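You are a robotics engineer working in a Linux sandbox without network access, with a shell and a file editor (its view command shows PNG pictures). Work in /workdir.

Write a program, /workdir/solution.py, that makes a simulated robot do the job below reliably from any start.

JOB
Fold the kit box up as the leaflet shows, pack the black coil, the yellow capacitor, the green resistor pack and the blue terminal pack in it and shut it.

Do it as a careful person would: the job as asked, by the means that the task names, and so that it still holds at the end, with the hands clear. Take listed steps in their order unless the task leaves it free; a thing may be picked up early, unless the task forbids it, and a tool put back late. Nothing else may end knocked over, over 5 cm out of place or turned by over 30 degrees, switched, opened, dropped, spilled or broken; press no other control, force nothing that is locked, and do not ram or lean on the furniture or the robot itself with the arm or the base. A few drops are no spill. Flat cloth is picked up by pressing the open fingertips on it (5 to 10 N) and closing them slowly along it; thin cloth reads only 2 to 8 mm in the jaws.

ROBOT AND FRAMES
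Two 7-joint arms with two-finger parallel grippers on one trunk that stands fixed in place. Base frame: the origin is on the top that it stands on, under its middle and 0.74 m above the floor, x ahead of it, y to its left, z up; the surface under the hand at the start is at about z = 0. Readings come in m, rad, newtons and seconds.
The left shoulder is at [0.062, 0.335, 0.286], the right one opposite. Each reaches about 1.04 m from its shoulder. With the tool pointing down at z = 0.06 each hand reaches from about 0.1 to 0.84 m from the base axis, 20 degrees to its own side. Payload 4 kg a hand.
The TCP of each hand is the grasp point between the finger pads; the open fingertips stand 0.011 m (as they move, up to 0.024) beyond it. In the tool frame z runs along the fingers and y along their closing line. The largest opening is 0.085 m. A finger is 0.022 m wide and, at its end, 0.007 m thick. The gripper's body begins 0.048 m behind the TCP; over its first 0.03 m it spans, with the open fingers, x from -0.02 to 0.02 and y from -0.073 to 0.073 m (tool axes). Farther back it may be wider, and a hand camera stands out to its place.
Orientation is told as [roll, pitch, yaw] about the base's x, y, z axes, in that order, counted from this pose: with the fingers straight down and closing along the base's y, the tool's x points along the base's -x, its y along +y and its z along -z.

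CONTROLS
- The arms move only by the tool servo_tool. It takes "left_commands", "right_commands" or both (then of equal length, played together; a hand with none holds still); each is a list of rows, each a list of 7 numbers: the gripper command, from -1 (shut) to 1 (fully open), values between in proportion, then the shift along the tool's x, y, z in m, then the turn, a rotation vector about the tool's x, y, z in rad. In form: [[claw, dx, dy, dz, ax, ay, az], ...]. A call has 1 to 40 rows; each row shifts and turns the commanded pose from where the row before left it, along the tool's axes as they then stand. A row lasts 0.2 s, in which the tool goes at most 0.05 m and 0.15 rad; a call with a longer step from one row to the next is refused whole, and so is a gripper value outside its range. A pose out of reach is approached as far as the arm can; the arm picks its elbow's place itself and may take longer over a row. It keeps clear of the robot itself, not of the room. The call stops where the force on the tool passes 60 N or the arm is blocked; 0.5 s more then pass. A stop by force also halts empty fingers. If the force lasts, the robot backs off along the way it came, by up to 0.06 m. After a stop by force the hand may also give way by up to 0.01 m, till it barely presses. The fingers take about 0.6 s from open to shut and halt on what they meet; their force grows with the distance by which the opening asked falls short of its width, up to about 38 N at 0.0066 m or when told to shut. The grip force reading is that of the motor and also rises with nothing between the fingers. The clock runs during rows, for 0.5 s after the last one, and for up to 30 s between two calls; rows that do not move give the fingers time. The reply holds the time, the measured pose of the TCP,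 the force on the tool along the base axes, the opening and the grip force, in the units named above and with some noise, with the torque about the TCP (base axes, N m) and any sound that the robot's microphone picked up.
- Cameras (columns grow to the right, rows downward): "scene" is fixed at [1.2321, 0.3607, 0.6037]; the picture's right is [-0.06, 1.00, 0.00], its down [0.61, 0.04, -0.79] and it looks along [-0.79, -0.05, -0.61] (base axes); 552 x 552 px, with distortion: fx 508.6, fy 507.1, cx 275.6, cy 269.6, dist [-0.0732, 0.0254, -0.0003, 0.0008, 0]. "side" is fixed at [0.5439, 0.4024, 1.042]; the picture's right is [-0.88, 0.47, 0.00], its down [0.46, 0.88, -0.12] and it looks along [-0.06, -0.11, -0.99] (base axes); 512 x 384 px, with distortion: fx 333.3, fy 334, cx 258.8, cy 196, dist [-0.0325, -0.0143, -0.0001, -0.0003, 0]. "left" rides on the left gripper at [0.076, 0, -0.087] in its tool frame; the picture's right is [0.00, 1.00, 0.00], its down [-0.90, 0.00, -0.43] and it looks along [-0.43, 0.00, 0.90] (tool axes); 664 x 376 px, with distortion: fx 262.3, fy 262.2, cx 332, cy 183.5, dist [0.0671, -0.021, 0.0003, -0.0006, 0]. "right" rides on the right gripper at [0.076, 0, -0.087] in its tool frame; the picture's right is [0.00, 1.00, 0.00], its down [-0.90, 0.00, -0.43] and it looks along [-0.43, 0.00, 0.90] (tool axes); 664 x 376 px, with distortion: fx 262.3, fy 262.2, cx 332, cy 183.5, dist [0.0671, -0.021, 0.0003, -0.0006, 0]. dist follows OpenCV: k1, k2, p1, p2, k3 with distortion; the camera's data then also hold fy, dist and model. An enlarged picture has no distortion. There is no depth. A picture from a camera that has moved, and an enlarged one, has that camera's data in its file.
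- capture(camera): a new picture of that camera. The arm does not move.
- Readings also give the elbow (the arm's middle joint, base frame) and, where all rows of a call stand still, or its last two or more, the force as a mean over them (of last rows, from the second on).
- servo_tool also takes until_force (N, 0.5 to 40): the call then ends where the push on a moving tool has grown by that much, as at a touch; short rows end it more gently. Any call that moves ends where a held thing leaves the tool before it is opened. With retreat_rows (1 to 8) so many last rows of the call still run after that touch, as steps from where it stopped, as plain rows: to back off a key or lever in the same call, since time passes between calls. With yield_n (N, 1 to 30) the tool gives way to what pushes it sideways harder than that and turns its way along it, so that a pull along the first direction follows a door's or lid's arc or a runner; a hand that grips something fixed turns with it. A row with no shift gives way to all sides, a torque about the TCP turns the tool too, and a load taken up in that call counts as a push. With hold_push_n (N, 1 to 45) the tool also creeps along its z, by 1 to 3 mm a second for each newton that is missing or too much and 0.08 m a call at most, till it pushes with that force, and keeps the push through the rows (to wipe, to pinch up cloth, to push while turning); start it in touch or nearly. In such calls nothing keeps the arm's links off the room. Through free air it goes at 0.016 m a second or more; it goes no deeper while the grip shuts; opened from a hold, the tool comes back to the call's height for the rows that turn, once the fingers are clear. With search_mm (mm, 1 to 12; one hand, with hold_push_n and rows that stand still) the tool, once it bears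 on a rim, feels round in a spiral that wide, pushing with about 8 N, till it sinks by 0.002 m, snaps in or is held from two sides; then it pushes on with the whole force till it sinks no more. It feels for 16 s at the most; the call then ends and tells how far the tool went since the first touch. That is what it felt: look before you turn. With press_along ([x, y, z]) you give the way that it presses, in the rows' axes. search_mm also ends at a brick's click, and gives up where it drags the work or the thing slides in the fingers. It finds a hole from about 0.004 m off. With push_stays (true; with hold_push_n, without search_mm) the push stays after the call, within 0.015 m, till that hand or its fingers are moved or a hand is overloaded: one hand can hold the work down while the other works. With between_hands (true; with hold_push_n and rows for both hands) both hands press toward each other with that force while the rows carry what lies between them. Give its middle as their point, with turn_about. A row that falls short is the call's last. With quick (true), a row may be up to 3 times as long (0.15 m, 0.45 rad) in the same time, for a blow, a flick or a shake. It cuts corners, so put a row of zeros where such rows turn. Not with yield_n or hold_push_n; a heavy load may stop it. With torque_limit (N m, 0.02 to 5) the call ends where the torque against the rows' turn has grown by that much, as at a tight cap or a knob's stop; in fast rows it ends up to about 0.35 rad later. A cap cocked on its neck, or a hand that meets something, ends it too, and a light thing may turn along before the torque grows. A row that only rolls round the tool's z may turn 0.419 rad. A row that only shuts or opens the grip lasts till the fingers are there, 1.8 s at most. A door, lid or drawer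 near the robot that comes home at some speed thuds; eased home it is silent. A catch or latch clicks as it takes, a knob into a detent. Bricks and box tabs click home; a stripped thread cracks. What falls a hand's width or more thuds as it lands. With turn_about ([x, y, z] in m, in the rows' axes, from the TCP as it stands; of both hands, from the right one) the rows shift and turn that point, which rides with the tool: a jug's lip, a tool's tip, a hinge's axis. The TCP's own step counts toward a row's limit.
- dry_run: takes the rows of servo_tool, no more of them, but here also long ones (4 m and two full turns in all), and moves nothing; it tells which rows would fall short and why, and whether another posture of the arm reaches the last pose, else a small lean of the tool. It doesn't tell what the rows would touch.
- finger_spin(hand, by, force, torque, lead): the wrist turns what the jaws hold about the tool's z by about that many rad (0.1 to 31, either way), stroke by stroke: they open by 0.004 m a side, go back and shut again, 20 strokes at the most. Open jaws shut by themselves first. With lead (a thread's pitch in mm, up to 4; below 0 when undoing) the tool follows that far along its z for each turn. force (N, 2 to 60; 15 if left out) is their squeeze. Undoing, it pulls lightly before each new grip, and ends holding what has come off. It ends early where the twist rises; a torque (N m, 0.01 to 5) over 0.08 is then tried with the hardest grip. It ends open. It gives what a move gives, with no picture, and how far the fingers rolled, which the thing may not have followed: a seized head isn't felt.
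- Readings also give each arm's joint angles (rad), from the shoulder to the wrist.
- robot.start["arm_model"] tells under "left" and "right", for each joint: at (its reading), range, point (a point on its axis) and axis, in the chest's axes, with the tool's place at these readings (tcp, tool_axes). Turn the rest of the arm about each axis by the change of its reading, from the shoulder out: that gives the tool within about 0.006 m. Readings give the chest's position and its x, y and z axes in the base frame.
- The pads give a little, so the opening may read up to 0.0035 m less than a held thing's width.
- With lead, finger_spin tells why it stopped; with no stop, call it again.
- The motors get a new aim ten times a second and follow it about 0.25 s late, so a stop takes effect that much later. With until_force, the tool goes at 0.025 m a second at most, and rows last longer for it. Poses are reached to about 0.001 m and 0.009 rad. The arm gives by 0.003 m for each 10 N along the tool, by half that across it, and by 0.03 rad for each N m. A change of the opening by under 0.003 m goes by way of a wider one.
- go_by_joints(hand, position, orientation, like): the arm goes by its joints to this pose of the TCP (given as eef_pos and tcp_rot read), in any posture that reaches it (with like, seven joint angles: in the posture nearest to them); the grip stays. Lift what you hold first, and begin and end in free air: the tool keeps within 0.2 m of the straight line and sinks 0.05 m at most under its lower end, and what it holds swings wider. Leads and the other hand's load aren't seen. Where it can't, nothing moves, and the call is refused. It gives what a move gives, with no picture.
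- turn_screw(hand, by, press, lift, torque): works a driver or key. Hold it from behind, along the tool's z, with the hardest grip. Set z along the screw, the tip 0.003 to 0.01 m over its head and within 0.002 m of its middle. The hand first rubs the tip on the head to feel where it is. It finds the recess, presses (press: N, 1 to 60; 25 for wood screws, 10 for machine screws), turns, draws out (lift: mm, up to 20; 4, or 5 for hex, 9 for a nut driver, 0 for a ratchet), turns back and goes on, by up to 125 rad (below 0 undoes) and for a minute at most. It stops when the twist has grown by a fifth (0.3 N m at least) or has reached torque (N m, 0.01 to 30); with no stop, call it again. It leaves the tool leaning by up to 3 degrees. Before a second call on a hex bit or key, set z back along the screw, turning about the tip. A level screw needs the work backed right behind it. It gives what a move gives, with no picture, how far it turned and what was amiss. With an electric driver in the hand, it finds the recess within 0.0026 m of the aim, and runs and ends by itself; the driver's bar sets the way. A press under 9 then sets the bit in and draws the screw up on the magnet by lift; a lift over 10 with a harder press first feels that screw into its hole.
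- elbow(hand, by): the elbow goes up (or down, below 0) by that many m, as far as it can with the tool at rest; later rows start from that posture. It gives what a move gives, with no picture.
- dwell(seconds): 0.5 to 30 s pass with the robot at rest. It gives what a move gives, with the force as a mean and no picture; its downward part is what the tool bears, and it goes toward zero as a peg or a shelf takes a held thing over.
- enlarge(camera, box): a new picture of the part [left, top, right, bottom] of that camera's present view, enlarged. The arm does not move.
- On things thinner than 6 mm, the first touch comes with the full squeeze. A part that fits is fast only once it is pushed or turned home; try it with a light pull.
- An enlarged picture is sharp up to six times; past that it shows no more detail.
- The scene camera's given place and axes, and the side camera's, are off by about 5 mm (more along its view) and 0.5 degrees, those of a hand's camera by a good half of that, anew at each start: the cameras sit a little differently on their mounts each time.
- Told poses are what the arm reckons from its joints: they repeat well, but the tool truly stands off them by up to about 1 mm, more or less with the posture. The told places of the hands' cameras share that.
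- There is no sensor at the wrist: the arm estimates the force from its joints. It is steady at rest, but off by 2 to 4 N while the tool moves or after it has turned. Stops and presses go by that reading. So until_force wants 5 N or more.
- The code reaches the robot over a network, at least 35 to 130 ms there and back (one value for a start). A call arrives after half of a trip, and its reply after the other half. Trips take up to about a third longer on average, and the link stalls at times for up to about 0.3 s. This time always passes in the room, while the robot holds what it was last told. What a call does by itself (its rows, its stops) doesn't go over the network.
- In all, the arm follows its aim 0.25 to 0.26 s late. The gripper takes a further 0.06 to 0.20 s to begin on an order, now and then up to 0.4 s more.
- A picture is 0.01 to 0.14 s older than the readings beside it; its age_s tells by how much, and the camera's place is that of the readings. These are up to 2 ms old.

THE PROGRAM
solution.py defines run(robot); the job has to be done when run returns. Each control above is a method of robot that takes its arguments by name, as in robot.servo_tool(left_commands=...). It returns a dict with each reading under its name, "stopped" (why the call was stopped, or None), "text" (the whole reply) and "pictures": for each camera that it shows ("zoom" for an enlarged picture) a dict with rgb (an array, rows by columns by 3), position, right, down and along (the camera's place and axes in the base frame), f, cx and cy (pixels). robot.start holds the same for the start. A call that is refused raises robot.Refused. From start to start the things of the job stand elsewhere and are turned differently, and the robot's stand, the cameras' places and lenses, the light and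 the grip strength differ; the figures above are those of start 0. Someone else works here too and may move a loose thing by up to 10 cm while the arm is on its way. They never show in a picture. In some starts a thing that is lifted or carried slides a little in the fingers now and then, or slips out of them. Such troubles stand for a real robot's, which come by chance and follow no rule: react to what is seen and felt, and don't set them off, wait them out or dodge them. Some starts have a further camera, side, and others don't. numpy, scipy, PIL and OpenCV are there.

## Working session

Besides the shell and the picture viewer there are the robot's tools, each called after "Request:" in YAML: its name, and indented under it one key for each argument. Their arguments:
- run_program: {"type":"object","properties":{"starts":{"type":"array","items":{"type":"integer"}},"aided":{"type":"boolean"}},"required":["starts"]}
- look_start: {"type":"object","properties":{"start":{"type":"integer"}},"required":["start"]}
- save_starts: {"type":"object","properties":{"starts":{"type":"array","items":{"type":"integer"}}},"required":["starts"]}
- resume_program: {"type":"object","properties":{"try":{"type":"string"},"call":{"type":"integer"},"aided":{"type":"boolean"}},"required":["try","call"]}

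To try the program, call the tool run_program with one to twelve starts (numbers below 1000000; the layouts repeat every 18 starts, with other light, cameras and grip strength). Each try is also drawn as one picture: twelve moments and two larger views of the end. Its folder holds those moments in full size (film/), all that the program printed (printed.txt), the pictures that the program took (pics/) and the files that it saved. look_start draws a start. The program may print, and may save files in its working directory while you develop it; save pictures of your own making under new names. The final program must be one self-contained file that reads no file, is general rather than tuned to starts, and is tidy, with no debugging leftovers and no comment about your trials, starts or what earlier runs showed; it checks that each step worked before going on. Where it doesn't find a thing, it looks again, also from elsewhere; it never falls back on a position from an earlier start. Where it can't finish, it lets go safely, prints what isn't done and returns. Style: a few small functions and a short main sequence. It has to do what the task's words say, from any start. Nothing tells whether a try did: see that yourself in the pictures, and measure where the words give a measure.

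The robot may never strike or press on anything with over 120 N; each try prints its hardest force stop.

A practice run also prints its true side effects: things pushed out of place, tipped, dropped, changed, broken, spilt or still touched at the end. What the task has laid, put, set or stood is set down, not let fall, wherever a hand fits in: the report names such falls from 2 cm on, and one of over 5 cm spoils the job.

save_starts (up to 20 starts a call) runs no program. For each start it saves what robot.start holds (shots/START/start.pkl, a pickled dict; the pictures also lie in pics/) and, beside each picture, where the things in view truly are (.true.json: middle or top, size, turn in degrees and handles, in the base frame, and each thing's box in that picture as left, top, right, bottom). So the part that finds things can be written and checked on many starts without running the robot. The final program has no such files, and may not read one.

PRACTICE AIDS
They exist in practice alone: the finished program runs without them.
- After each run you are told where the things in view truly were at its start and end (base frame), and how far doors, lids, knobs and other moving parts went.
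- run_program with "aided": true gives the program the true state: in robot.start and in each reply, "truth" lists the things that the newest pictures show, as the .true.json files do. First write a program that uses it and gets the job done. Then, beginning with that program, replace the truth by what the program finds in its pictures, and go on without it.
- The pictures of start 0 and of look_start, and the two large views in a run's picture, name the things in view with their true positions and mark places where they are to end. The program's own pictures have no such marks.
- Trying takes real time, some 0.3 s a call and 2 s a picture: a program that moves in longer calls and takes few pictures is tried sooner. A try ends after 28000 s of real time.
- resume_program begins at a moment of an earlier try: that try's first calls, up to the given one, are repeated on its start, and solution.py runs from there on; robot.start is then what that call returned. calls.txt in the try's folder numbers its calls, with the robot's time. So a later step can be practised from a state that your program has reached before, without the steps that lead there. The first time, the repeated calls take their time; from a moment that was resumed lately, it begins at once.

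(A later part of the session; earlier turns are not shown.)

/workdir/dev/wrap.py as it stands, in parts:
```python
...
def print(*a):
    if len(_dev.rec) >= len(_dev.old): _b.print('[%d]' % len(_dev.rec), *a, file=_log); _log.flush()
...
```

View /workdir/tmp/a.png

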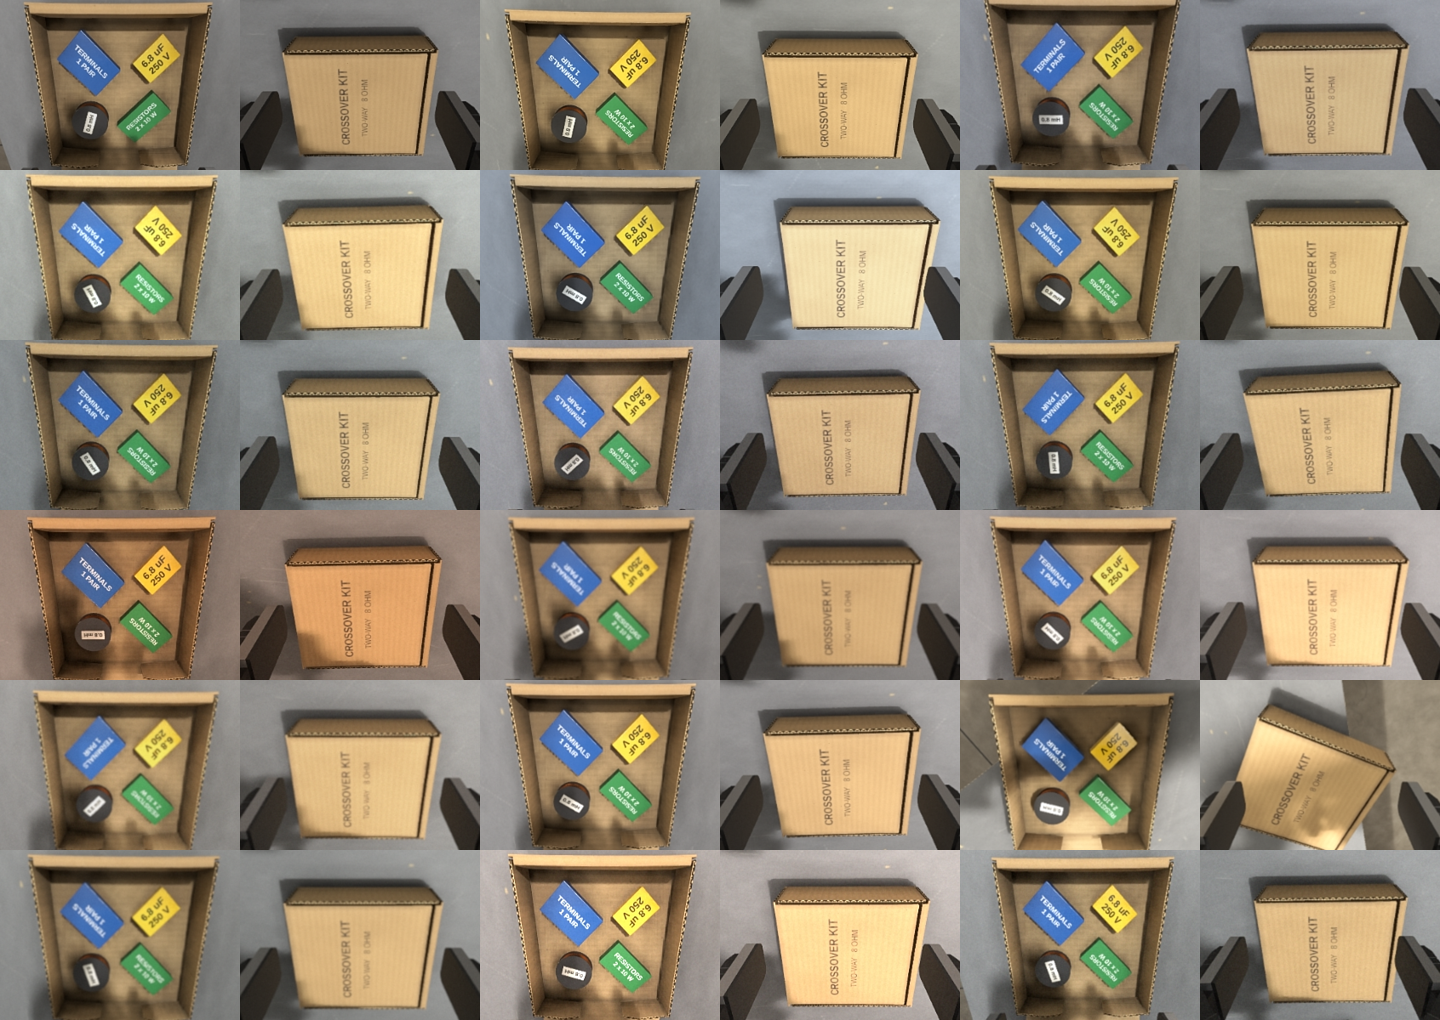

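Request:
run_program:
  starts: [20471,35822,48109,51736,67243,73958,84410,90566,112907,254318]

```text
start 20471: the program ran to its end; ended at 594 s after 369 calls; force stops 0; side effects: none; picture: runs/072_start20471/film.png
truly, at the start (base frame, m): kit box middle [0.507, 0.277, 0.002], turned 87.0 degrees; black coil middle [0.75, 0.239, 0.011], turned -98.0 degrees; kit box inside top [0.505, 0.277, 0.003], turned 87.0 degrees; yellow capacitor middle [0.824, 0.111, 0.011], turned 104.0 degrees; green resistor pack middle [0.676, 0.087, 0.009], turned 18.0 degrees; blue terminal pack middle [0.706, -0.032, 0.011], turned -65.0 degrees; leaflet middle [0.362, -0.141, 0.133], turned 162.0 degrees; kit box right side middle [0.513, 0.389, 0.002], turned to -0.0 degrees (shut 90.0, open 0.0); kit box right front ear middle [0.631, 0.382, 0.002], turned to -0.0 degrees (shut 90.0, open 0.0); kit box right back ear middle [0.397, 0.395, 0.002], turned to 0.0 degrees (shut 90.0, open 0.0); kit box front wall middle [0.624, 0.27, 0.002], turned to -0.0 degrees (shut 90.0, open 0.0); kit box wall top middle [0.653, 0.269, 0.002], turned to -0.0 degrees (shut 90.0, open 0.0); kit box inner wall middle [0.681, 0.267, 0.002], turned to -0.0 degrees (shut 90.0, open 0.0); kit box left side middle [0.501, 0.165, 0.002], turned to 0.0 degrees (shut 90.0, open 0.0); kit box back wall middle [0.39, 0.283, 0.002], turned to -0.0 degrees (shut 90.0, open 0.0); kit box left back ear middle [0.384, 0.171, 0.002], turned to 0.0 degrees (shut 90.0, open 0.0)
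truly, at the end (base frame, m): kit box middle [0.464, 0.189, 0.002], turned 87.0 degrees; black coil middle [0.428, 0.23, 0.014], turned -149.0 degrees; kit box inside top [0.462, 0.189, 0.003], turned 87.0 degrees; yellow capacitor middle [0.506, 0.145, 0.014], turned 132.0 degrees; green resistor pack middle [0.428, 0.159, 0.012], turned 41.0 degrees; blue terminal pack middle [0.503, 0.222, 0.014], turned 41.0 degrees; kit box right lid wing middle [0.465, 0.272, 0.032], turned to 87.8 degrees (shut 90.0, open 0.0); kit box left lid wing middle [0.456, 0.107, 0.032], turned to 87.8 degrees (shut 90.0, open 0.0); kit box right side middle [0.469, 0.276, 0.027], turned to 89.3 degrees (shut 90.0, open 0.0); kit box left side middle [0.459, 0.103, 0.027], turned to 89.3 degrees (shut 90.0, open 0.0); kit box lid middle [0.457, 0.19, 0.052], turned to 92.1 degrees (shut 90.0, open 0.0); kit box right front ear middle [0.555, 0.242, 0.027], turned to 89.6 degrees (shut 90.0, open 0.0); kit box wall top middle [0.552, 0.184, 0.053], turned to 81.1 degrees (shut 90.0, open 0.0); kit box left back ear middle [0.373, 0.136, 0.027], turned to 90.1 degrees (shut 90.0, open 0.0); kit box right back ear middle [0.379, 0.252, 0.027], turned to 90.1 degrees (shut 90.0, open 0.0); kit box left front ear middle [0.549, 0.127, 0.027], turned to 89.6 degrees (shut 90.0, open 0.0)
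truly, parts that move: kit box right side turns from 90 (shut) to 0 (open) degrees: -0 at the start, -0 to 90.5 on the way, 89.3 at the end; kit box right front ear turns from 90 (shut) to 0 (open) degrees: -0 at the start, -11.2 to 112.8 on the way, 89.6 at the end; kit box right back ear turns from 90 (shut) to 0 (open) degrees: 0 at the start, -11.2 to 90.2 on the way, 90.1 at the end; kit box front wall turns from 90 (shut) to 0 (open) degrees: -0 at the start, -0 to 91.2 on the way, 89.5 at the end; kit box wall top turns from 90 (shut) to 0 (open) degrees: -0 at the start, -0 to 96.4 on the way, 81.1 at the end; kit box inner wall turns from 90 (shut) to 0 (open) degrees: -0 at the start, -0 to 108.6 on the way, 98 at the end; kit box left side turns from 90 (shut) to 0 (open) degrees: 0 at the start, 0 to 90.4 on the way, 89.3 at the end; kit box back wall turns from 90 (shut) to 0 (open) degrees: -0 at the start, -6 to 90.5 on the way, 88.1 at the end
pack was broken off: the black coil slipped out
pack was broken off: the blue terminal pack slipped out

start 35822: the program ran to its end; ended at 516 s after 306 calls; force stops 0; side effects: none; picture: runs/072_start35822/film.png
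truly, at the start (base frame, m): kit box middle [0.536, 0.144, 0.002], turned 69.0 degrees; black coil middle [0.73, 0.288, 0.011], turned -51.0 degrees; kit box inside top [0.535, 0.144, 0.003], turned 69.0 degrees; yellow capacitor middle [0.875, 0.283, 0.011], turned -164.0 degrees; green resistor pack middle [0.86, 0.196, 0.009], turned 43.0 degrees; blue terminal pack middle [0.75, -0.039, 0.011], turned -109.0 degrees; leaflet middle [0.354, -0.155, 0.133], turned 161.0 degrees; kit box right back ear middle [0.467, 0.29, 0.002], turned to 0.0 degrees (shut 90.0, open 0.0); kit box right lid wing middle [0.355, 0.321, 0.002], turned to 0.0 degrees (shut 90.0, open 0.0); kit box back wall middle [0.427, 0.185, 0.002], turned to -0.0 degrees (shut 90.0, open 0.0); kit box right side middle [0.576, 0.249, 0.002], turned to 0.0 degrees (shut 90.0, open 0.0); kit box lid middle [0.322, 0.225, 0.002], turned to 0.0 degrees (shut 90.0, open 0.0); kit box left side middle [0.497, 0.039, 0.002], turned to 0.0 degrees (shut 90.0, open 0.0); kit box left back ear middle [0.388, 0.08, 0.002], turned to 0.0 degrees (shut 90.0, open 0.0); kit box left front ear middle [0.607, -0.003, 0.002], turned to -0.0 degrees (shut 90.0, open 0.0); kit box lid flap middle [0.221, 0.263, 0.002], turned to 0.0 degrees (shut 90.0, open 0.0)
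truly, at the end (base frame, m): kit box middle [0.454, 0.171, 0.002], turned 85.0 degrees; black coil middle [0.417, 0.213, 0.014], turned -95.0 degrees; kit box inside top [0.453, 0.171, 0.003], turned 85.0 degrees; yellow capacitor middle [0.49, 0.127, 0.014], turned 130.0 degrees; green resistor pack middle [0.415, 0.142, 0.012], turned 40.0 degrees; blue terminal pack middle [0.493, 0.205, 0.014], turned -50.0 degrees; kit box left lid wing middle [0.445, 0.089, 0.033], turned to 87.8 degrees (shut 90.0, open 0.0); kit box right lid wing middle [0.459, 0.254, 0.033], turned to 87.8 degrees (shut 90.0, open 0.0); kit box left side middle [0.447, 0.084, 0.027], turned to 89.2 degrees (shut 90.0, open 0.0); kit box right side middle [0.462, 0.257, 0.027], turned to 89.2 degrees (shut 90.0, open 0.0); kit box lid middle [0.449, 0.171, 0.053], turned to 90.8 degrees (shut 90.0, open 0.0); kit box left back ear middle [0.361, 0.12, 0.027], turned to 89.6 degrees (shut 90.0, open 0.0); kit box right back ear middle [0.371, 0.237, 0.027], turned to 89.6 degrees (shut 90.0, open 0.0); kit box left front ear middle [0.537, 0.106, 0.027], turned to 89.6 degrees (shut 90.0, open 0.0); kit box right front ear middle [0.547, 0.221, 0.027], turned to 89.6 degrees (shut 90.0, open 0.0); kit box wall top middle [0.543, 0.163, 0.053], turned to 85.8 degrees (shut 90.0, open 0.0)
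truly, parts that move: kit box right back ear turns from 90 (shut) to 0 (open) degrees: 0 at the start, -10.8 to 89.6 on the way, 89.6 at the end; kit box right lid wing turns from 90 (shut) to 0 (open) degrees: 0 at the start, -0.4 to 110 on the way, 87.8 at the end; kit box back wall turns from 90 (shut) to 0 (open) degrees: -0 at the start, -7.7 to 89.6 on the way, 89 at the end; kit box right side turns from 90 (shut) to 0 (open) degrees: 0 at the start, 0 to 91.3 on the way, 89.2 at the end; kit box lid turns from 90 (shut) to 0 (open) degrees: 0 at the start, -0.1 to 90.8 on the way, 90.8 at the end; kit box left side turns from 90 (shut) to 0 (open) degrees: 0 at the start, 0 to 90.7 on the way, 89.2 at the end; kit box left back ear turns from 90 (shut) to 0 (open) degrees: 0 at the start, -11.4 to 89.6 on the way, 89.6 at the end; kit box left front ear turns from 90 (shut) to 0 (open) degrees: -0 at the start, -11.4 to 102.7 on the way, 89.6 at the end

start 48109: the program ran to its end; ended at 471 s after 274 calls; force stops 0; side effects: none; picture: runs/072_start48109/film.png
truly, at the start (base frame, m): kit box middle [0.428, 0.177, 0.002], turned 86.0 degrees; black coil middle [0.666, 0.323, 0.011], turned -84.0 degrees; kit box inside top [0.426, 0.177, 0.003], turned 86.0 degrees; yellow capacitor middle [0.771, 0.206, 0.011], turned -178.0 degrees; green resistor pack middle [0.731, 0.107, 0.009], turned -41.0 degrees; blue terminal pack middle [0.886, 0.166, 0.011], turned 166.0 degrees; leaflet middle [0.405, -0.159, 0.133], turned 173.0 degrees; kit box right side middle [0.437, 0.289, 0.002], turned to 0.0 degrees (shut 90.0, open 0.0); kit box right front ear middle [0.554, 0.28, 0.002], turned to -0.0 degrees (shut 90.0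, open 0.0); kit box left side middle [0.419, 0.065, 0.002], turned to 0.0 degrees (shut 90.0, open 0.0); kit box right back ear middle [0.32, 0.298, 0.002], turned to 0.0 degrees (shut 90.0, open 0.0); kit box left back ear middle [0.303, 0.074, 0.002], turned to 0.0 degrees (shut 90.0, open 0.0); kit box left front ear middle [0.536, 0.056, 0.002], turned to -0.0 degrees (shut 90.0, open 0.0); kit box front wall middle [0.545, 0.168, 0.002], turned to -0.0 degrees (shut 90.0, open 0.0); kit box wall top middle [0.574, 0.166, 0.002], turned to -0.0 degrees (shut 90.0, open 0.0); kit box inner wall middle [0.602, 0.164, 0.002], turned to 0.0 degrees (shut 90.0, open 0.0)
truly, at the end (base frame, m): kit box middle [0.453, 0.168, 0.002], turned 86.0 degrees; black coil middle [0.415, 0.208, 0.014], turned -139.0 degrees; kit box inside top [0.451, 0.168, 0.003], turned 86.0 degrees; yellow capacitor middle [0.489, 0.122, 0.014], turned 130.0 degrees; green resistor pack middle [0.415, 0.136, 0.012], turned 40.0 degrees; blue terminal pack middle [0.491, 0.2, 0.014], turned -139.0 degrees; kit box right lid wing middle [0.455, 0.25, 0.033], turned to 87.8 degrees (shut 90.0, open 0.0); kit box left lid wing middle [0.443, 0.085, 0.033], turned to 87.8 degrees (shut 90.0, open 0.0); kit box right side middle [0.459, 0.254, 0.027], turned to 89.2 degrees (shut 90.0, open 0.0); kit box left side middle [0.446, 0.081, 0.027], turned to 89.2 degrees (shut 90.0, open 0.0); kit box lid middle [0.446, 0.168, 0.053], turned to 92.0 degrees (shut 90.0, open 0.0); kit box left back ear middle [0.36, 0.116, 0.027], turned to 90.0 degrees (shut 90.0, open 0.0); kit box right back ear middle [0.369, 0.232, 0.027], turned to 90.0 degrees (shut 90.0, open 0.0); kit box right front ear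 middle [0.545, 0.219, 0.027], turned to 89.6 degrees (shut 90.0, open 0.0); kit box left front ear middle [0.537, 0.104, 0.027], turned to 89.6 degrees (shut 90.0, open 0.0); kit box wall top middle [0.541, 0.161, 0.053], turned to 82.6 degrees (shut 90.0, open 0.0)
truly, parts that move: kit box right side turns from 90 (shut) to 0 (open) degrees: 0 at the start, 0 to 90.7 on the way, 89.2 at the end; kit box right front ear turns from 90 (shut) to 0 (open) degrees: -0 at the start, -10.4 to 114.2 on the way, 89.6 at the end; kit box left side turns from 90 (shut) to 0 (open) degrees: 0 at the start, 0 to 90.4 on the way, 89.2 at the end; kit box right back ear turns from 90 (shut) to 0 (open) degrees: 0 at the start, -10.4 to 90.1 on the way, 90 at the end; kit box left back ear turns from 90 (shut) to 0 (open) degrees: 0 at the start, -11.5 to 90 on the way, 90 at the end; kit box left front ear turns from 90 (shut) to 0 (open) degrees: -0 at the start, -11.5 to 109.5 on the way, 89.6 at the end; kit box front wall turns from 90 (shut) to 0 (open) degrees: -0 at the start, -0 to 91.2 on the way, 89.5 at the end; kit box wall top turns from 90 (shut) to 0 (open) degrees: -0 at the start, -0 to 97 on the way, 82.6 at the end

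start 51736: the program ran to its end; ended at 556 s after 315 calls; force stops 0; side effects: none; picture: runs/072_start51736/film.png
truly, at the start (base frame, m): kit box middle [0.482, 0.212, 0.002], turned 77.0 degrees; black coil middle [0.652, 0.359, 0.011], turned 101.0 degrees; kit box inside top [0.48, 0.212, 0.003], turned 77.0 degrees; yellow capacitor middle [0.724, 0.289, 0.011], turned -51.0 degrees; green resistor pack middle [0.765, 0.186, 0.009], turned 142.0 degrees; blue terminal pack middle [0.908, 0.165, 0.011], turned -5.0 degrees; leaflet middle [0.403, -0.131, 0.133], turned 167.0 degrees; kit box right back ear middle [0.393, 0.347, 0.002], turned to 0.0 degrees (shut 90.0, open 0.0); kit box right side middle [0.507, 0.321, 0.002], turned to 0.0 degrees (shut 90.0, open 0.0); kit box right lid wing middle [0.278, 0.363, 0.002], turned to 0.0 degrees (shut 90.0, open 0.0); kit box left side middle [0.457, 0.102, 0.002], turned to 0.0 degrees (shut 90.0, open 0.0); kit box left back ear middle [0.343, 0.129, 0.002], turned to 0.0 degrees (shut 90.0, open 0.0); kit box back wall middle [0.368, 0.238, 0.002], turned to -0.0 degrees (shut 90.0, open 0.0); kit box right front ear middle [0.621, 0.295, 0.002], turned to -0.0 degrees (shut 90.0, open 0.0); kit box left front ear middle [0.571, 0.076, 0.002], turned to -0.0 degrees (shut 90.0, open 0.0); kit box lid middle [0.258, 0.263, 0.002], turned to 0.0 degrees (shut 90.0, open 0.0)
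truly, at the end (base frame, m): kit box middle [0.461, 0.188, 0.002], turned 85.0 degrees; black coil middle [0.426, 0.23, 0.014], turned 55.0 degrees; kit box inside top [0.459, 0.188, 0.003], turned 85.0 degrees; yellow capacitor middle [0.496, 0.143, 0.014], turned -51.0 degrees; green resistor pack middle [0.423, 0.155, 0.012], turned -140.0 degrees; blue terminal pack middle [0.499, 0.219, 0.014], turned 41.0 degrees; kit box right lid wing middle [0.466, 0.271, 0.033], turned to 87.8 degrees (shut 90.0, open 0.0); kit box left lid wing middle [0.452, 0.106, 0.033], turned to 87.8 degrees (shut 90.0, open 0.0); kit box right side middle [0.468, 0.275, 0.027], turned to 89.2 degrees (shut 90.0, open 0.0); kit box left side middle [0.454, 0.101, 0.027], turned to 89.2 degrees (shut 90.0, open 0.0); kit box lid middle [0.455, 0.189, 0.053], turned to 90.2 degrees (shut 90.0, open 0.0); kit box right back ear middle [0.378, 0.253, 0.027], turned to 89.6 degrees (shut 90.0, open 0.0); kit box right front ear middle [0.554, 0.238, 0.027], turned to 89.6 degrees (shut 90.0, open 0.0); kit box left back ear middle [0.368, 0.137, 0.027], turned to 89.6 degrees (shut 90.0, open 0.0); kit box wall top middle [0.549, 0.181, 0.053], turned to 82.9 degrees (shut 90.0, open 0.0); kit box left front ear middle [0.544, 0.123, 0.027], turned to 89.6 degrees (shut 90.0, open 0.0)
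truly, parts that move: kit box right back ear turns from 90 (shut) to 0 (open) degrees: 0 at the start, -11.3 to 90.1 on the way, 89.6 at the end; kit box right side turns from 90 (shut) to 0 (open) degrees: 0 at the start, 0 to 90.2 on the way, 89.2 at the end; kit box right lid wing turns from 90 (shut) to 0 (open) degrees: 0 at the start, 0 to 116.2 on the way, 87.8 at the end; kit box left side turns from 90 (shut) to 0 (open) degrees: 0 at the start, 0 to 90.4 on the way, 89.2 at the end; kit box left back ear turns from 90 (shut) to 0 (open) degrees: 0 at the start, -10.1 to 90 on the way, 89.6 at the end; kit box back wall turns from 90 (shut) to 0 (open) degrees: -0 at the start, -6.4 to 90.5 on the way, 89.5 at the end; kit box right front ear turns from 90 (shut) to 0 (open) degrees: -0 at the start, -11.3 to 114.3 on the way, 89.6 at the end; kit box left front ear turns from 90 (shut) to 0 (open) degrees: -0 at the start, -10.2 to 108.5 on the way, 89.6 at the end

start 67243: the program ran to its end; ended at 452 s after 258 calls; force stops 0; side effects: none; picture: runs/072_start67243/film.png
truly, at the start (base frame, m): kit box middle [0.428, 0.177, 0.002], turned 86.0 degrees; black coil middle [0.666, 0.323, 0.011], turned -84.0 degrees; kit box inside top [0.426, 0.177, 0.003], turned 86.0 degrees; yellow capacitor middle [0.771, 0.206, 0.011], turned -178.0 degrees; green resistor pack middle [0.731, 0.107, 0.009], turned -41.0 degrees; blue terminal pack middle [0.886, 0.166, 0.011], turned 166.0 degrees; leaflet middle [0.405, -0.159, 0.133], turned 173.0 degrees; kit box left side middle [0.419, 0.065, 0.002], turned to 0.0 degrees (shut 90.0, open 0.0); kit box left back ear middle [0.303, 0.074, 0.002], turned to 0.0 degrees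 (shut 90.0, open 0.0); kit box left front ear middle [0.536, 0.056, 0.002], turned to -0.0 degrees (shut 90.0, open 0.0); kit box right front ear middle [0.554, 0.28, 0.002], turned to -0.0 degrees (shut 90.0, open 0.0); kit box right side middle [0.437, 0.289, 0.002], turned to 0.0 degrees (shut 90.0, open 0.0); kit box back wall middle [0.311, 0.186, 0.002], turned to -0.0 degrees (shut 90.0, open 0.0); kit box left lid wing middle [0.188, 0.093, 0.002], turned to 0.0 degrees (shut 90.0, open 0.0); kit box front wall middle [0.545, 0.168, 0.002], turned to -0.0 degrees (shut 90.0, open 0.0); kit box wall top middle [0.574, 0.166, 0.002], turned to -0.0 degrees (shut 90.0, open 0.0)
truly, at the end (base frame, m): kit box middle [0.449, 0.181, 0.002], turned 88.0 degrees; black coil middle [0.41, 0.222, 0.014], turned -123.0 degrees; kit box inside top [0.447, 0.181, 0.003], turned 88.0 degrees; yellow capacitor middle [0.486, 0.14, 0.014], turned 132.0 degrees; green resistor pack middle [0.414, 0.152, 0.012], turned 43.0 degrees; blue terminal pack middle [0.486, 0.217, 0.014], turned -138.0 degrees; kit box right lid wing middle [0.449, 0.264, 0.033], turned to 87.8 degrees (shut 90.0, open 0.0); kit box left lid wing middle [0.442, 0.099, 0.033], turned to 87.8 degrees (shut 90.0, open 0.0); kit box right side middle [0.452, 0.268, 0.027], turned to 89.2 degrees (shut 90.0, open 0.0); kit box left side middle [0.445, 0.095, 0.027], turned to 89.2 degrees (shut 90.0, open 0.0); kit box lid middle [0.442, 0.182, 0.053], turned to 92.0 degrees (shut 90.0, open 0.0); kit box right back ear middle [0.363, 0.243, 0.027], turned to 89.9 degrees (shut 90.0, open 0.0); kit box right front ear middle [0.539, 0.235, 0.027], turned to 89.6 degrees (shut 90.0, open 0.0); kit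 box left back ear middle [0.358, 0.127, 0.027], turned to 89.9 degrees (shut 90.0, open 0.0); kit box wall top middle [0.537, 0.177, 0.053], turned to 81.3 degrees (shut 90.0, open 0.0); kit box left front ear middle [0.534, 0.12, 0.027], turned to 89.6 degrees (shut 90.0, open 0.0)
truly, parts that move: kit box left side turns from 90 (shut) to 0 (open) degrees: 0 at the start, 0 to 90.2 on the way, 89.2 at the end; kit box left back ear turns from 90 (shut) to 0 (open) degrees: 0 at the start, -11.2 to 89.9 on the way, 89.9 at the end; kit box left front ear turns from 90 (shut) to 0 (open) degrees: -0 at the start, -11.3 to 107.7 on the way, 89.6 at the end; kit box right front ear turns from 90 (shut) to 0 (open) degrees: -0 at the start, -10.7 to 113.8 on the way, 89.6 at the end; kit box right side turns from 90 (shut) to 0 (open) degrees: 0 at the start, 0 to 90.7 on the way, 89.2 at the end; kit box back wall turns from 90 (shut) to 0 (open) degrees: -0 at the start, -7 to 90.3 on the way, 87.9 at the end; kit box left lid wing turns from 90 (shut) to 0 (open) degrees: 0 at the start, 0 to 102.2 on the way, 87.8 at the end; kit box front wall turns from 90 (shut) to 0 (open) degrees: -0 at the start, -0 to 91.2 on the way, 89.5 at the end

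start 73958: the program ran to its end; ended at 600 s after 350 calls; force stops 0; side effects: none; picture: runs/072_start73958/film.png
truly, at the start (base frame, m): kit box middle [0.225, 0.102, 0.002], turned -4.0 degrees; black coil middle [0.195, -0.278, 0.011], turned 140.0 degrees; kit box inside top [0.225, 0.104, 0.003], turned -4.0 degrees; yellow capacitor middle [0.032, -0.225, 0.011], turned -175.0 degrees; green resistor pack middle [0.287, -0.277, 0.009], turned -53.0 degrees; blue terminal pack middle [0.049, -0.144, 0.011], turned -24.0 degrees; kit box right front ear middle [0.329, -0.023, 0.002], turned to -0.0 degrees (shut 90.0, open 0.0); kit box right side middle [0.337, 0.094, 0.002], turned to 0.0 degrees (shut 90.0, open 0.0); kit box wall top middle [0.215, -0.044, 0.002], turned to -0.0 degrees (shut 90.0, open 0.0); kit box inner wall middle [0.213, -0.072, 0.002], turned to 0.0 degrees (shut 90.0, open 0.0); kit box front wall middle [0.217, -0.015, 0.002], turned to -0.0 degrees (shut 90.0, open 0.0); kit box right back ear middle [0.344, 0.211, 0.002], turned to 0.0 degrees (shut 90.0, open 0.0); kit box left front ear middle [0.105, -0.008, 0.002], turned to -0.0 degrees (shut 90.0, open 0.0); kit box left side middle [0.113, 0.109, 0.002], turned to 0.0 degrees (shut 90.0, open 0.0); kit box back wall middle [0.233, 0.219, 0.002], turned to -0.0 degrees (shut 90.0, open 0.0); kit box left back ear middle [0.121, 0.226, 0.002], turned to 0.0 degrees (shut 90.0, open 0.0)
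truly, at the end (base frame, m): kit box middle [0.317, 0.036, 0.002], turned 61.0 degrees; black coil middle [0.303, 0.094, 0.014], turned 43.0 degrees; kit box inside top [0.315, 0.037, 0.003], turned 61.0 degrees; yellow capacitor middle [0.335, -0.017, 0.014], turned 106.0 degrees; green resistor pack middle [0.274, 0.023, 0.012], turned 16.0 degrees; blue terminal pack middle [0.364, 0.047, 0.014], turned 16.0 degrees; kit box right lid wing middle [0.355, 0.11, 0.033], turned to 87.8 degrees (shut 90.0, open 0.0); kit box right side middle [0.359, 0.112, 0.027], turned to 89.2 degrees (shut 90.0, open 0.0); kit box wall top middle [0.394, -0.008, 0.053], turned to 83.3 degrees (shut 90.0, open 0.0); kit box left lid wing middle [0.273, -0.035, 0.033], turned to 87.8 degrees (shut 90.0, open 0.0); kit box left front ear middle [0.365, -0.058, 0.027], turned to 89.6 degrees (shut 90.0, open 0.0); kit box left side middle [0.274, -0.04, 0.027], turned to 89.2 degrees (shut 90.0, open 0.0); kit box lid middle [0.311, 0.039, 0.053], turned to 91.6 degrees (shut 90.0, open 0.0); kit box lid flap middle [0.387, -0.004, 0.032], turned to 88.2 degrees (shut 90.0, open 0.0); kit box right back ear middle [0.268, 0.13, 0.027], turned to 89.5 degrees (shut 90.0, open 0.0); kit box inner wall middle [0.391, -0.006, 0.028], turned to 95.8 degrees (shut 90.0, open 0.0)
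truly, parts that move: kit box right front ear turns from 90 (shut) to 0 (open) degrees: -0 at the start, -12.5 to 113.9 on the way, 89.6 at the end; kit box right side turns from 90 (shut) to 0 (open) degrees: 0 at the start, -0.1 to 90.3 on the way, 89.2 at the end; kit box wall top turns from 90 (shut) to 0 (open) degrees: -0 at the start, -0 to 97 on the way, 83.3 at the end; kit box inner wall turns from 90 (shut) to 0 (open) degrees: 0 at the start, 0 to 108.4 on the way, 95.8 at the end; kit box front wall turns from 90 (shut) to 0 (open) degrees: -0 at the start, -0 to 91.1 on the way, 89.5 at the end; kit box right back ear turns from 90 (shut) to 0 (open) degrees: 0 at the start, -12.4 to 90.2 on the way, 89.5 at the end; kit box left front ear turns from 90 (shut) to 0 (open) degrees: -0 at the start, -15.4 to 107.1 on the way, 89.6 at the end; kit box left side turns from 90 (shut) to 0 (open) degrees: 0 at the start, -0.1 to 90 on the way, 89.2 at the end

start 84410: the program ran to its end; ended at 460 s after 260 calls; force stops 0; side effects: none; picture: runs/072_start84410/film.png
truly, at the start (base frame, m): kit box middle [0.416, 0.11, 0.002], turned 95.0 degrees; black coil middle [0.761, 0.21, 0.011], turned -153.0 degrees; kit box inside top [0.414, 0.11, 0.003], turned 95.0 degrees; yellow capacitor middle [0.644, 0.302, 0.011], turned 7.0 degrees; green resistor pack middle [0.899, 0.128, 0.009], turned 92.0 degrees; blue terminal pack middle [0.77, 0.08, 0.011], turned 93.0 degrees; kit box right front ear middle [0.524, 0.231, 0.002], turned to -0.0 degrees (shut 90.0, open 0.0); leaflet middle [0.444, -0.209, 0.133], turned 170.0 degrees; kit box right side middle [0.406, 0.222, 0.002], turned to 0.0 degrees (shut 90.0,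 open 0.0); kit box front wall middle [0.533, 0.12, 0.002], turned to -0.0 degrees (shut 90.0, open 0.0); kit box left back ear middle [0.309, -0.012, 0.002], turned to 0.0 degrees (shut 90.0, open 0.0); kit box left side middle [0.425, -0.002, 0.002], turned to 0.0 degrees (shut 90.0, open 0.0); kit box wall top middle [0.561, 0.122, 0.002], turned to -0.0 degrees (shut 90.0, open 0.0); kit box inner wall middle [0.59, 0.124, 0.002], turned to 0.0 degrees (shut 90.0, open 0.0); kit box right back ear middle [0.29, 0.212, 0.002], turned to 0.0 degrees (shut 90.0, open 0.0); kit box left lid wing middle [0.193, -0.011, 0.002], turned to 0.0 degrees (shut 90.0, open 0.0)
truly, at the end (base frame, m): kit box middle [0.45, 0.156, 0.002], turned 90.0 degrees; black coil middle [0.411, 0.193, 0.014], turned -180.0 degrees; yellow capacitor middle [0.49, 0.114, 0.014], turned -45.0 degrees; green resistor pack middle [0.416, 0.123, 0.012], turned -136.0 degrees; blue terminal pack middle [0.485, 0.191, 0.014], turned 135.0 degrees; kit box right lid wing middle [0.446, 0.238, 0.032], turned to 87.8 degrees (shut 90.0, open 0.0); kit box left lid wing middle [0.446, 0.073, 0.032], turned to 87.8 degrees (shut 90.0, open 0.0); kit box right side middle [0.45, 0.242, 0.027], turned to 89.3 degrees (shut 90.0, open 0.0); kit box left side middle [0.449, 0.069, 0.027], turned to 89.3 degrees (shut 90.0, open 0.0); kit box lid middle [0.443, 0.156, 0.052], turned to 92.3 degrees (shut 90.0, open 0.0); kit box right back ear middle [0.362, 0.214, 0.027], turned to 89.9 degrees (shut 90.0, open 0.0); kit box right front ear middle [0.538, 0.213, 0.027], turned to 89.6 degrees (shut 90.0, open 0.0); kit box left back ear middle [0.361, 0.098, 0.027], turned to 89.9 degrees (shut 90.0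, open 0.0); kit box wall top middle [0.538, 0.155, 0.053], turned to 81.3 degrees (shut 90.0, open 0.0); kit box left front ear middle [0.538, 0.098, 0.027], turned to 89.6 degrees (shut 90.0, open 0.0); kit box lid flap middle [0.53, 0.155, 0.031], turned to 87.4 degrees (shut 90.0, open 0.0)
truly, parts that move: kit box right front ear turns from 90 (shut) to 0 (open) degrees: -0 at the start, -11.3 to 112.2 on the way, 89.6 at the end; kit box right side turns from 90 (shut) to 0 (open) degrees: 0 at the start, 0 to 90.4 on the way, 89.3 at the end; kit box front wall turns from 90 (shut) to 0 (open) degrees: -0 at the start, -0 to 91.3 on the way, 89.5 at the end; kit box left back ear turns from 90 (shut) to 0 (open) degrees: 0 at the start, -10.9 to 90 on the way, 89.9 at the end; kit box left side turns from 90 (shut) to 0 (open) degrees: 0 at the start, 0 to 90.7 on the way, 89.3 at the end; kit box wall top turns from 90 (shut) to 0 (open) degrees: -0 at the start, -0 to 96.6 on the way, 81.3 at the end; kit box inner wall turns from 90 (shut) to 0 (open) degrees: 0 at the start, 0 to 108 on the way, 97.8 at the end; kit box right back ear turns from 90 (shut) to 0 (open) degrees: 0 at the start, -11.3 to 90.1 on the way, 89.9 at the end

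start 90566: the program ran to its end; ended at 464 s after 260 calls; force stops 0; side effects: none; picture: runs/072_start90566/film.png
truly, at the start (base frame, m): kit box middle [0.416, 0.11, 0.002], turned 95.0 degrees; black coil middle [0.761, 0.21, 0.011], turned -153.0 degrees; kit box inside top [0.414, 0.11, 0.003], turned 95.0 degrees; yellow capacitor middle [0.644, 0.302, 0.011], turned 7.0 degrees; green resistor pack middle [0.899, 0.128, 0.009], turned 92.0 degrees; blue terminal pack middle [0.77, 0.08, 0.011], turned 93.0 degrees; leaflet middle [0.444, -0.209, 0.133], turned 170.0 degrees; kit box right front ear middle [0.524, 0.231, 0.002], turned to -0.0 degrees (shut 90.0, open 0.0); kit box right side middle [0.406, 0.222, 0.002], turned to 0.0 degrees (shut 90.0, open 0.0); kit box left side middle [0.425, -0.002, 0.002], turned to 0.0 degrees (shut 90.0, open 0.0); kit box left front ear middle [0.542, 0.008, 0.002], turned to -0.0 degrees (shut 90.0, open 0.0); kit box left back ear middle [0.309, -0.012, 0.002], turned to 0.0 degrees (shut 90.0, open 0.0); kit box right back ear middle [0.29, 0.212, 0.002], turned to 0.0 degrees (shut 90.0, open 0.0); kit box front wall middle [0.533, 0.12, 0.002], turned to -0.0 degrees (shut 90.0, open 0.0); kit box wall top middle [0.561, 0.122, 0.002], turned to -0.0 degrees (shut 90.0, open 0.0); kit box inner wall middle [0.59, 0.124, 0.002], turned to 0.0 degrees (shut 90.0, open 0.0)
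truly, at the end (base frame, m): kit box middle [0.441, 0.153, 0.002], turned 90.0 degrees; black coil middle [0.401, 0.191, 0.014], turned 179.0 degrees; kit box inside top [0.439, 0.153, 0.003], turned 90.0 degrees; yellow capacitor middle [0.481, 0.113, 0.014], turned -45.0 degrees; green resistor pack middle [0.407, 0.12, 0.012], turned -135.0 degrees; blue terminal pack middle [0.474, 0.187, 0.014], turned 136.0 degrees; kit box right lid wing middle [0.437, 0.236, 0.033], turned to 87.8 degrees (shut 90.0, open 0.0); kit box left lid wing middle [0.438, 0.07, 0.033], turned to 87.8 degrees (shut 90.0, open 0.0); kit box right side middle [0.44, 0.24, 0.027], turned to 89.2 degrees (shut 90.0, open 0.0); kit box left side middle [0.441, 0.066, 0.027], turned to 89.2 degrees (shut 90.0, open 0.0); kit box lid middle [0.434, 0.153, 0.053], turned to 91.7 degrees (shut 90.0, open 0.0); kit box right back ear middle [0.352, 0.211, 0.027], turned to 89.5 degrees (shut 90.0, open 0.0); kit box right front ear middle [0.529, 0.211, 0.027], turned to 89.6 degrees (shut 90.0, open 0.0); kit box left back ear middle [0.352, 0.094, 0.027], turned to 89.5 degrees (shut 90.0, open 0.0); kit box left front ear middle [0.529, 0.095, 0.027], turned to 89.6 degrees (shut 90.0, open 0.0); kit box wall top middle [0.529, 0.153, 0.053], turned to 81.4 degrees (shut 90.0, open 0.0)
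truly, parts that move: kit box right front ear turns from 90 (shut) to 0 (open) degrees: -0 at the start, -11.1 to 111.8 on the way, 89.6 at the end; kit box right side turns from 90 (shut) to 0 (open) degrees: 0 at the start, 0 to 90.3 on the way, 89.2 at the end; kit box left side turns from 90 (shut) to 0 (open) degrees: 0 at the start, 0 to 90.8 on the way, 89.2 at the end; kit box left front ear turns from 90 (shut) to 0 (open) degrees: -0 at the start, -11.1 to 110.3 on the way, 89.6 at the end; kit box left back ear turns from 90 (shut) to 0 (open) degrees: 0 at the start, -11.1 to 90 on the way, 89.5 at the end; kit box right back ear turns from 90 (shut) to 0 (open) degrees: 0 at the start, -11.1 to 90 on the way, 89.5 at the end; kit box front wall turns from 90 (shut) to 0 (open) degrees: -0 at the start, -0 to 91.3 on the way, 89.5 at the end; kit box wall top turns from 90 (shut) to 0 (open) degrees: -0 at the start, -0 to 96.5 on the way, 81.4 at the end

start 112907: the program ran to its end; ended at 459 s after 277 calls; force stops 0; side effects: none; picture: runs/072_start112907/film.png
truly, at the start (base frame, m): kit box middle [0.401, 0.199, 0.002], turned 111.0 degrees; black coil middle [0.717, 0.117, 0.011], turned 64.0 degrees; kit box inside top [0.399, 0.199, 0.003], turned 111.0 degrees; yellow capacitor middle [0.731, 0.205, 0.011], turned 20.0 degrees; green resistor pack middle [0.837, 0.072, 0.009], turned 6.0 degrees; blue terminal pack middle [0.708, 0.296, 0.011], turned -154.0 degrees; leaflet middle [0.481, -0.17, 0.133], turned -167.0 degrees; kit box right front ear middle [0.471, 0.346, 0.002], turned to -0.0 degrees (shut 90.0, open 0.0); kit box left back ear middle [0.331, 0.053, 0.002], turned to 0.0 degrees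 (shut 90.0, open 0.0); kit box wall top middle [0.538, 0.251, 0.002], turned to -0.0 degrees (shut 90.0, open 0.0); kit box inner wall middle [0.564, 0.261, 0.002], turned to 0.0 degrees (shut 90.0, open 0.0); kit box right side middle [0.361, 0.304, 0.002], turned to 0.0 degrees (shut 90.0, open 0.0); kit box front wall middle [0.511, 0.241, 0.002], turned to -0.0 degrees (shut 90.0, open 0.0); kit box left side middle [0.44, 0.094, 0.002], turned to 0.0 degrees (shut 90.0, open 0.0); kit box left lid wing middle [0.219, 0.022, 0.002], turned to 0.0 degrees (shut 90.0, open 0.0); kit box back wall middle [0.291, 0.158, 0.002], turned to -0.0 degrees (shut 90.0, open 0.0)
truly, at the end (base frame, m): kit box middle [0.44, 0.165, 0.002], turned 90.0 degrees; black coil middle [0.4, 0.202, 0.014], turned 45.0 degrees; kit box inside top [0.439, 0.165, 0.003], turned 90.0 degrees; yellow capacitor middle [0.481, 0.123, 0.014], turned -45.0 degrees; green resistor pack middle [0.405, 0.133, 0.012], turned 45.0 degrees; blue terminal pack middle [0.474, 0.201, 0.014], turned -135.0 degrees; kit box right lid wing middle [0.438, 0.247, 0.033], turned to 87.8 degrees (shut 90.0, open 0.0); kit box left lid wing middle [0.438, 0.082, 0.033], turned to 87.8 degrees (shut 90.0, open 0.0); kit box right side middle [0.44, 0.251, 0.027], turned to 89.2 degrees (shut 90.0, open 0.0); kit box left side middle [0.44, 0.078, 0.027], turned to 89.2 degrees (shut 90.0, open 0.0); kit box lid middle [0.434, 0.165, 0.053], turned to 90.9 degrees (shut 90.0, open 0.0); kit box left back ear middle [0.352, 0.106, 0.027], turned to 89.5 degrees (shut 90.0, open 0.0); kit box right back ear middle [0.352, 0.223, 0.027], turned to 89.5 degrees (shut 90.0, open 0.0); kit box right front ear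 middle [0.529, 0.222, 0.027], turned to 89.6 degrees (shut 90.0, open 0.0); kit box left front ear middle [0.529, 0.107, 0.027], turned to 89.6 degrees (shut 90.0, open 0.0); kit box wall top middle [0.529, 0.165, 0.053], turned to 82.1 degrees (shut 90.0, open 0.0)
truly, parts that move: kit box right front ear turns from 90 (shut) to 0 (open) degrees: -0 at the start, -10.9 to 111.2 on the way, 89.6 at the end; kit box left back ear turns from 90 (shut) to 0 (open) degrees: 0 at the start, -11.8 to 90 on the way, 89.5 at the end; kit box wall top turns from 90 (shut) to 0 (open) degrees: -0 at the start, -0 to 96.8 on the way, 82.1 at the end; kit box inner wall turns from 90 (shut) to 0 (open) degrees: 0 at the start, 0 to 107 on the way, 97 at the end; kit box right side turns from 90 (shut) to 0 (open) degrees: 0 at the start, 0 to 90.6 on the way, 89.2 at the end; kit box front wall turns from 90 (shut) to 0 (open) degrees: -0 at the start, -0 to 91.3 on the way, 89.5 at the end; kit box left side turns from 90 (shut) to 0 (open) degrees: 0 at the start, 0 to 90.7 on the way, 89.2 at the end; kit box left lid wing turns from 90 (shut) to 0 (open) degrees: 0 at the start, 0 to 106.3 on the way, 87.8 at the end

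start 254318: the program ran to its end; ended at 649 s after 355 calls; force stops 0; side effects: none; picture: runs/072_start254318/film.png
truly, at the start (base frame, m): kit box middle [0.225, 0.102, 0.002], turned -4.0 degrees; black coil middle [0.195, -0.278, 0.011], turned 140.0 degrees; kit box inside top [0.225, 0.104, 0.003], turned -4.0 degrees; yellow capacitor middle [0.032, -0.225, 0.011], turned -175.0 degrees; green resistor pack middle [0.287, -0.277, 0.009], turned -53.0 degrees; blue terminal pack middle [0.049, -0.144, 0.011], turned -24.0 degrees; kit box right front ear middle [0.329, -0.023, 0.002], turned to -0.0 degrees (shut 90.0, open 0.0); kit box right side middle [0.337, 0.094, 0.002], turned to 0.0 degrees (shut 90.0, open 0.0); kit box front wall middle [0.217, -0.015, 0.002], turned to -0.0 degrees (shut 90.0, open 0.0); kit box wall top middle [0.215, -0.044, 0.002], turned to -0.0 degrees (shut 90.0, open 0.0); kit box inner wall middle [0.213, -0.072, 0.002], turned to 0.0 degrees (shut 90.0, open 0.0); kit box right back ear middle [0.344, 0.211, 0.002], turned to 0.0 degrees (shut 90.0, open 0.0); kit box left front ear middle [0.105, -0.008, 0.002], turned to -0.0 degrees (shut 90.0, open 0.0); kit box back wall middle [0.233, 0.219, 0.002], turned to -0.0 degrees (shut 90.0, open 0.0); kit box left side middle [0.113, 0.109, 0.002], turned to 0.0 degrees (shut 90.0, open 0.0); kit box right lid wing middle [0.342, 0.327, 0.002], turned to 0.0 degrees (shut 90.0, open 0.0)
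truly, at the end (base frame, m): kit box middle [0.307, 0.022, 0.002], turned 57.0 degrees; black coil middle [0.296, 0.074, 0.014], turned -6.0 degrees; yellow capacitor middle [0.319, -0.036, 0.014], turned 102.0 degrees; green resistor pack middle [0.261, 0.011, 0.012], turned 11.0 degrees; blue terminal pack middle [0.354, 0.029, 0.014], turned 101.0 degrees; kit box wall top middle [0.381, -0.027, 0.053], turned to 82.4 degrees (shut 90.0, open 0.0); kit box right lid wing middle [0.351, 0.092, 0.033], turned to 87.8 degrees (shut 90.0, open 0.0); kit box left front ear middle [0.35, -0.075, 0.027], turned to 89.6 degrees (shut 90.0, open 0.0); kit box right side middle [0.355, 0.094, 0.027], turned to 89.2 degrees (shut 90.0, open 0.0); kit box left lid wing middle [0.26, -0.046, 0.033], turned to 87.8 degrees (shut 90.0, open 0.0); kit box left side middle [0.26, -0.051, 0.027], turned to 89.2 degrees (shut 90.0, open 0.0); kit box lid middle [0.302, 0.025, 0.053], turned to 90.9 degrees (shut 90.0, open 0.0); kit box lid flap middle [0.375, -0.023, 0.032], turned to 89.0 degrees (shut 90.0, open 0.0); kit box inner wall middle [0.378, -0.025, 0.028], turned to 96.7 degrees (shut 90.0, open 0.0); kit box front wall middle [0.384, -0.029, 0.027], turned to 89.5 degrees (shut 90.0, open 0.0); kit box right back ear middle [0.266, 0.119, 0.027], turned to 89.8 degrees (shut 90.0, open 0.0)
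truly, parts that move: kit box right front ear turns from 90 (shut) to 0 (open) degrees: -0 at the start, -12.5 to 114.2 on the way, 89.6 at the end; kit box right side turns from 90 (shut) to 0 (open) degrees: 0 at the start, -0.1 to 90.6 on the way, 89.2 at the end; kit box front wall turns from 90 (shut) to 0 (open) degrees: -0 at the start, -0 to 91.2 on the way, 89.5 at the end; kit box wall top turns from 90 (shut) to 0 (open) degrees: -0 at the start, -0.1 to 97.2 on the way, 82.4 at the end; kit box inner wall turns from 90 (shut) to 0 (open) degrees: 0 at the start, 0 to 108 on the way, 96.7 at the end; kit box right back ear turns from 90 (shut) to 0 (open) degrees: 0 at the start, -12.4 to 90.1 on the way, 89.8 at the end; kit box left front ear turns from 90 (shut) to 0 (open) degrees: -0 at the start, -15.9 to 108.9 on the way, 89.6 at the end; kit box back wall turns from 90 (shut) to 0 (open) degrees: -0 at the start, -7 to 90.5 on the way, 88.8 at the end
pack was broken off: the black coil slipped out
```

```bash
cd /workdir && cmp solution.py keep/solution070.py && echo "identical to tested build" && python3 -c "import ast;ast.parse(open('solution.py').read());print('parses')" && wc -l solution.py && grep -nE "open\(|imwrite|pickle|truth|np\.load" solution.py | head
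```

```text
identical to tested build
parses
1313 solution.py
```

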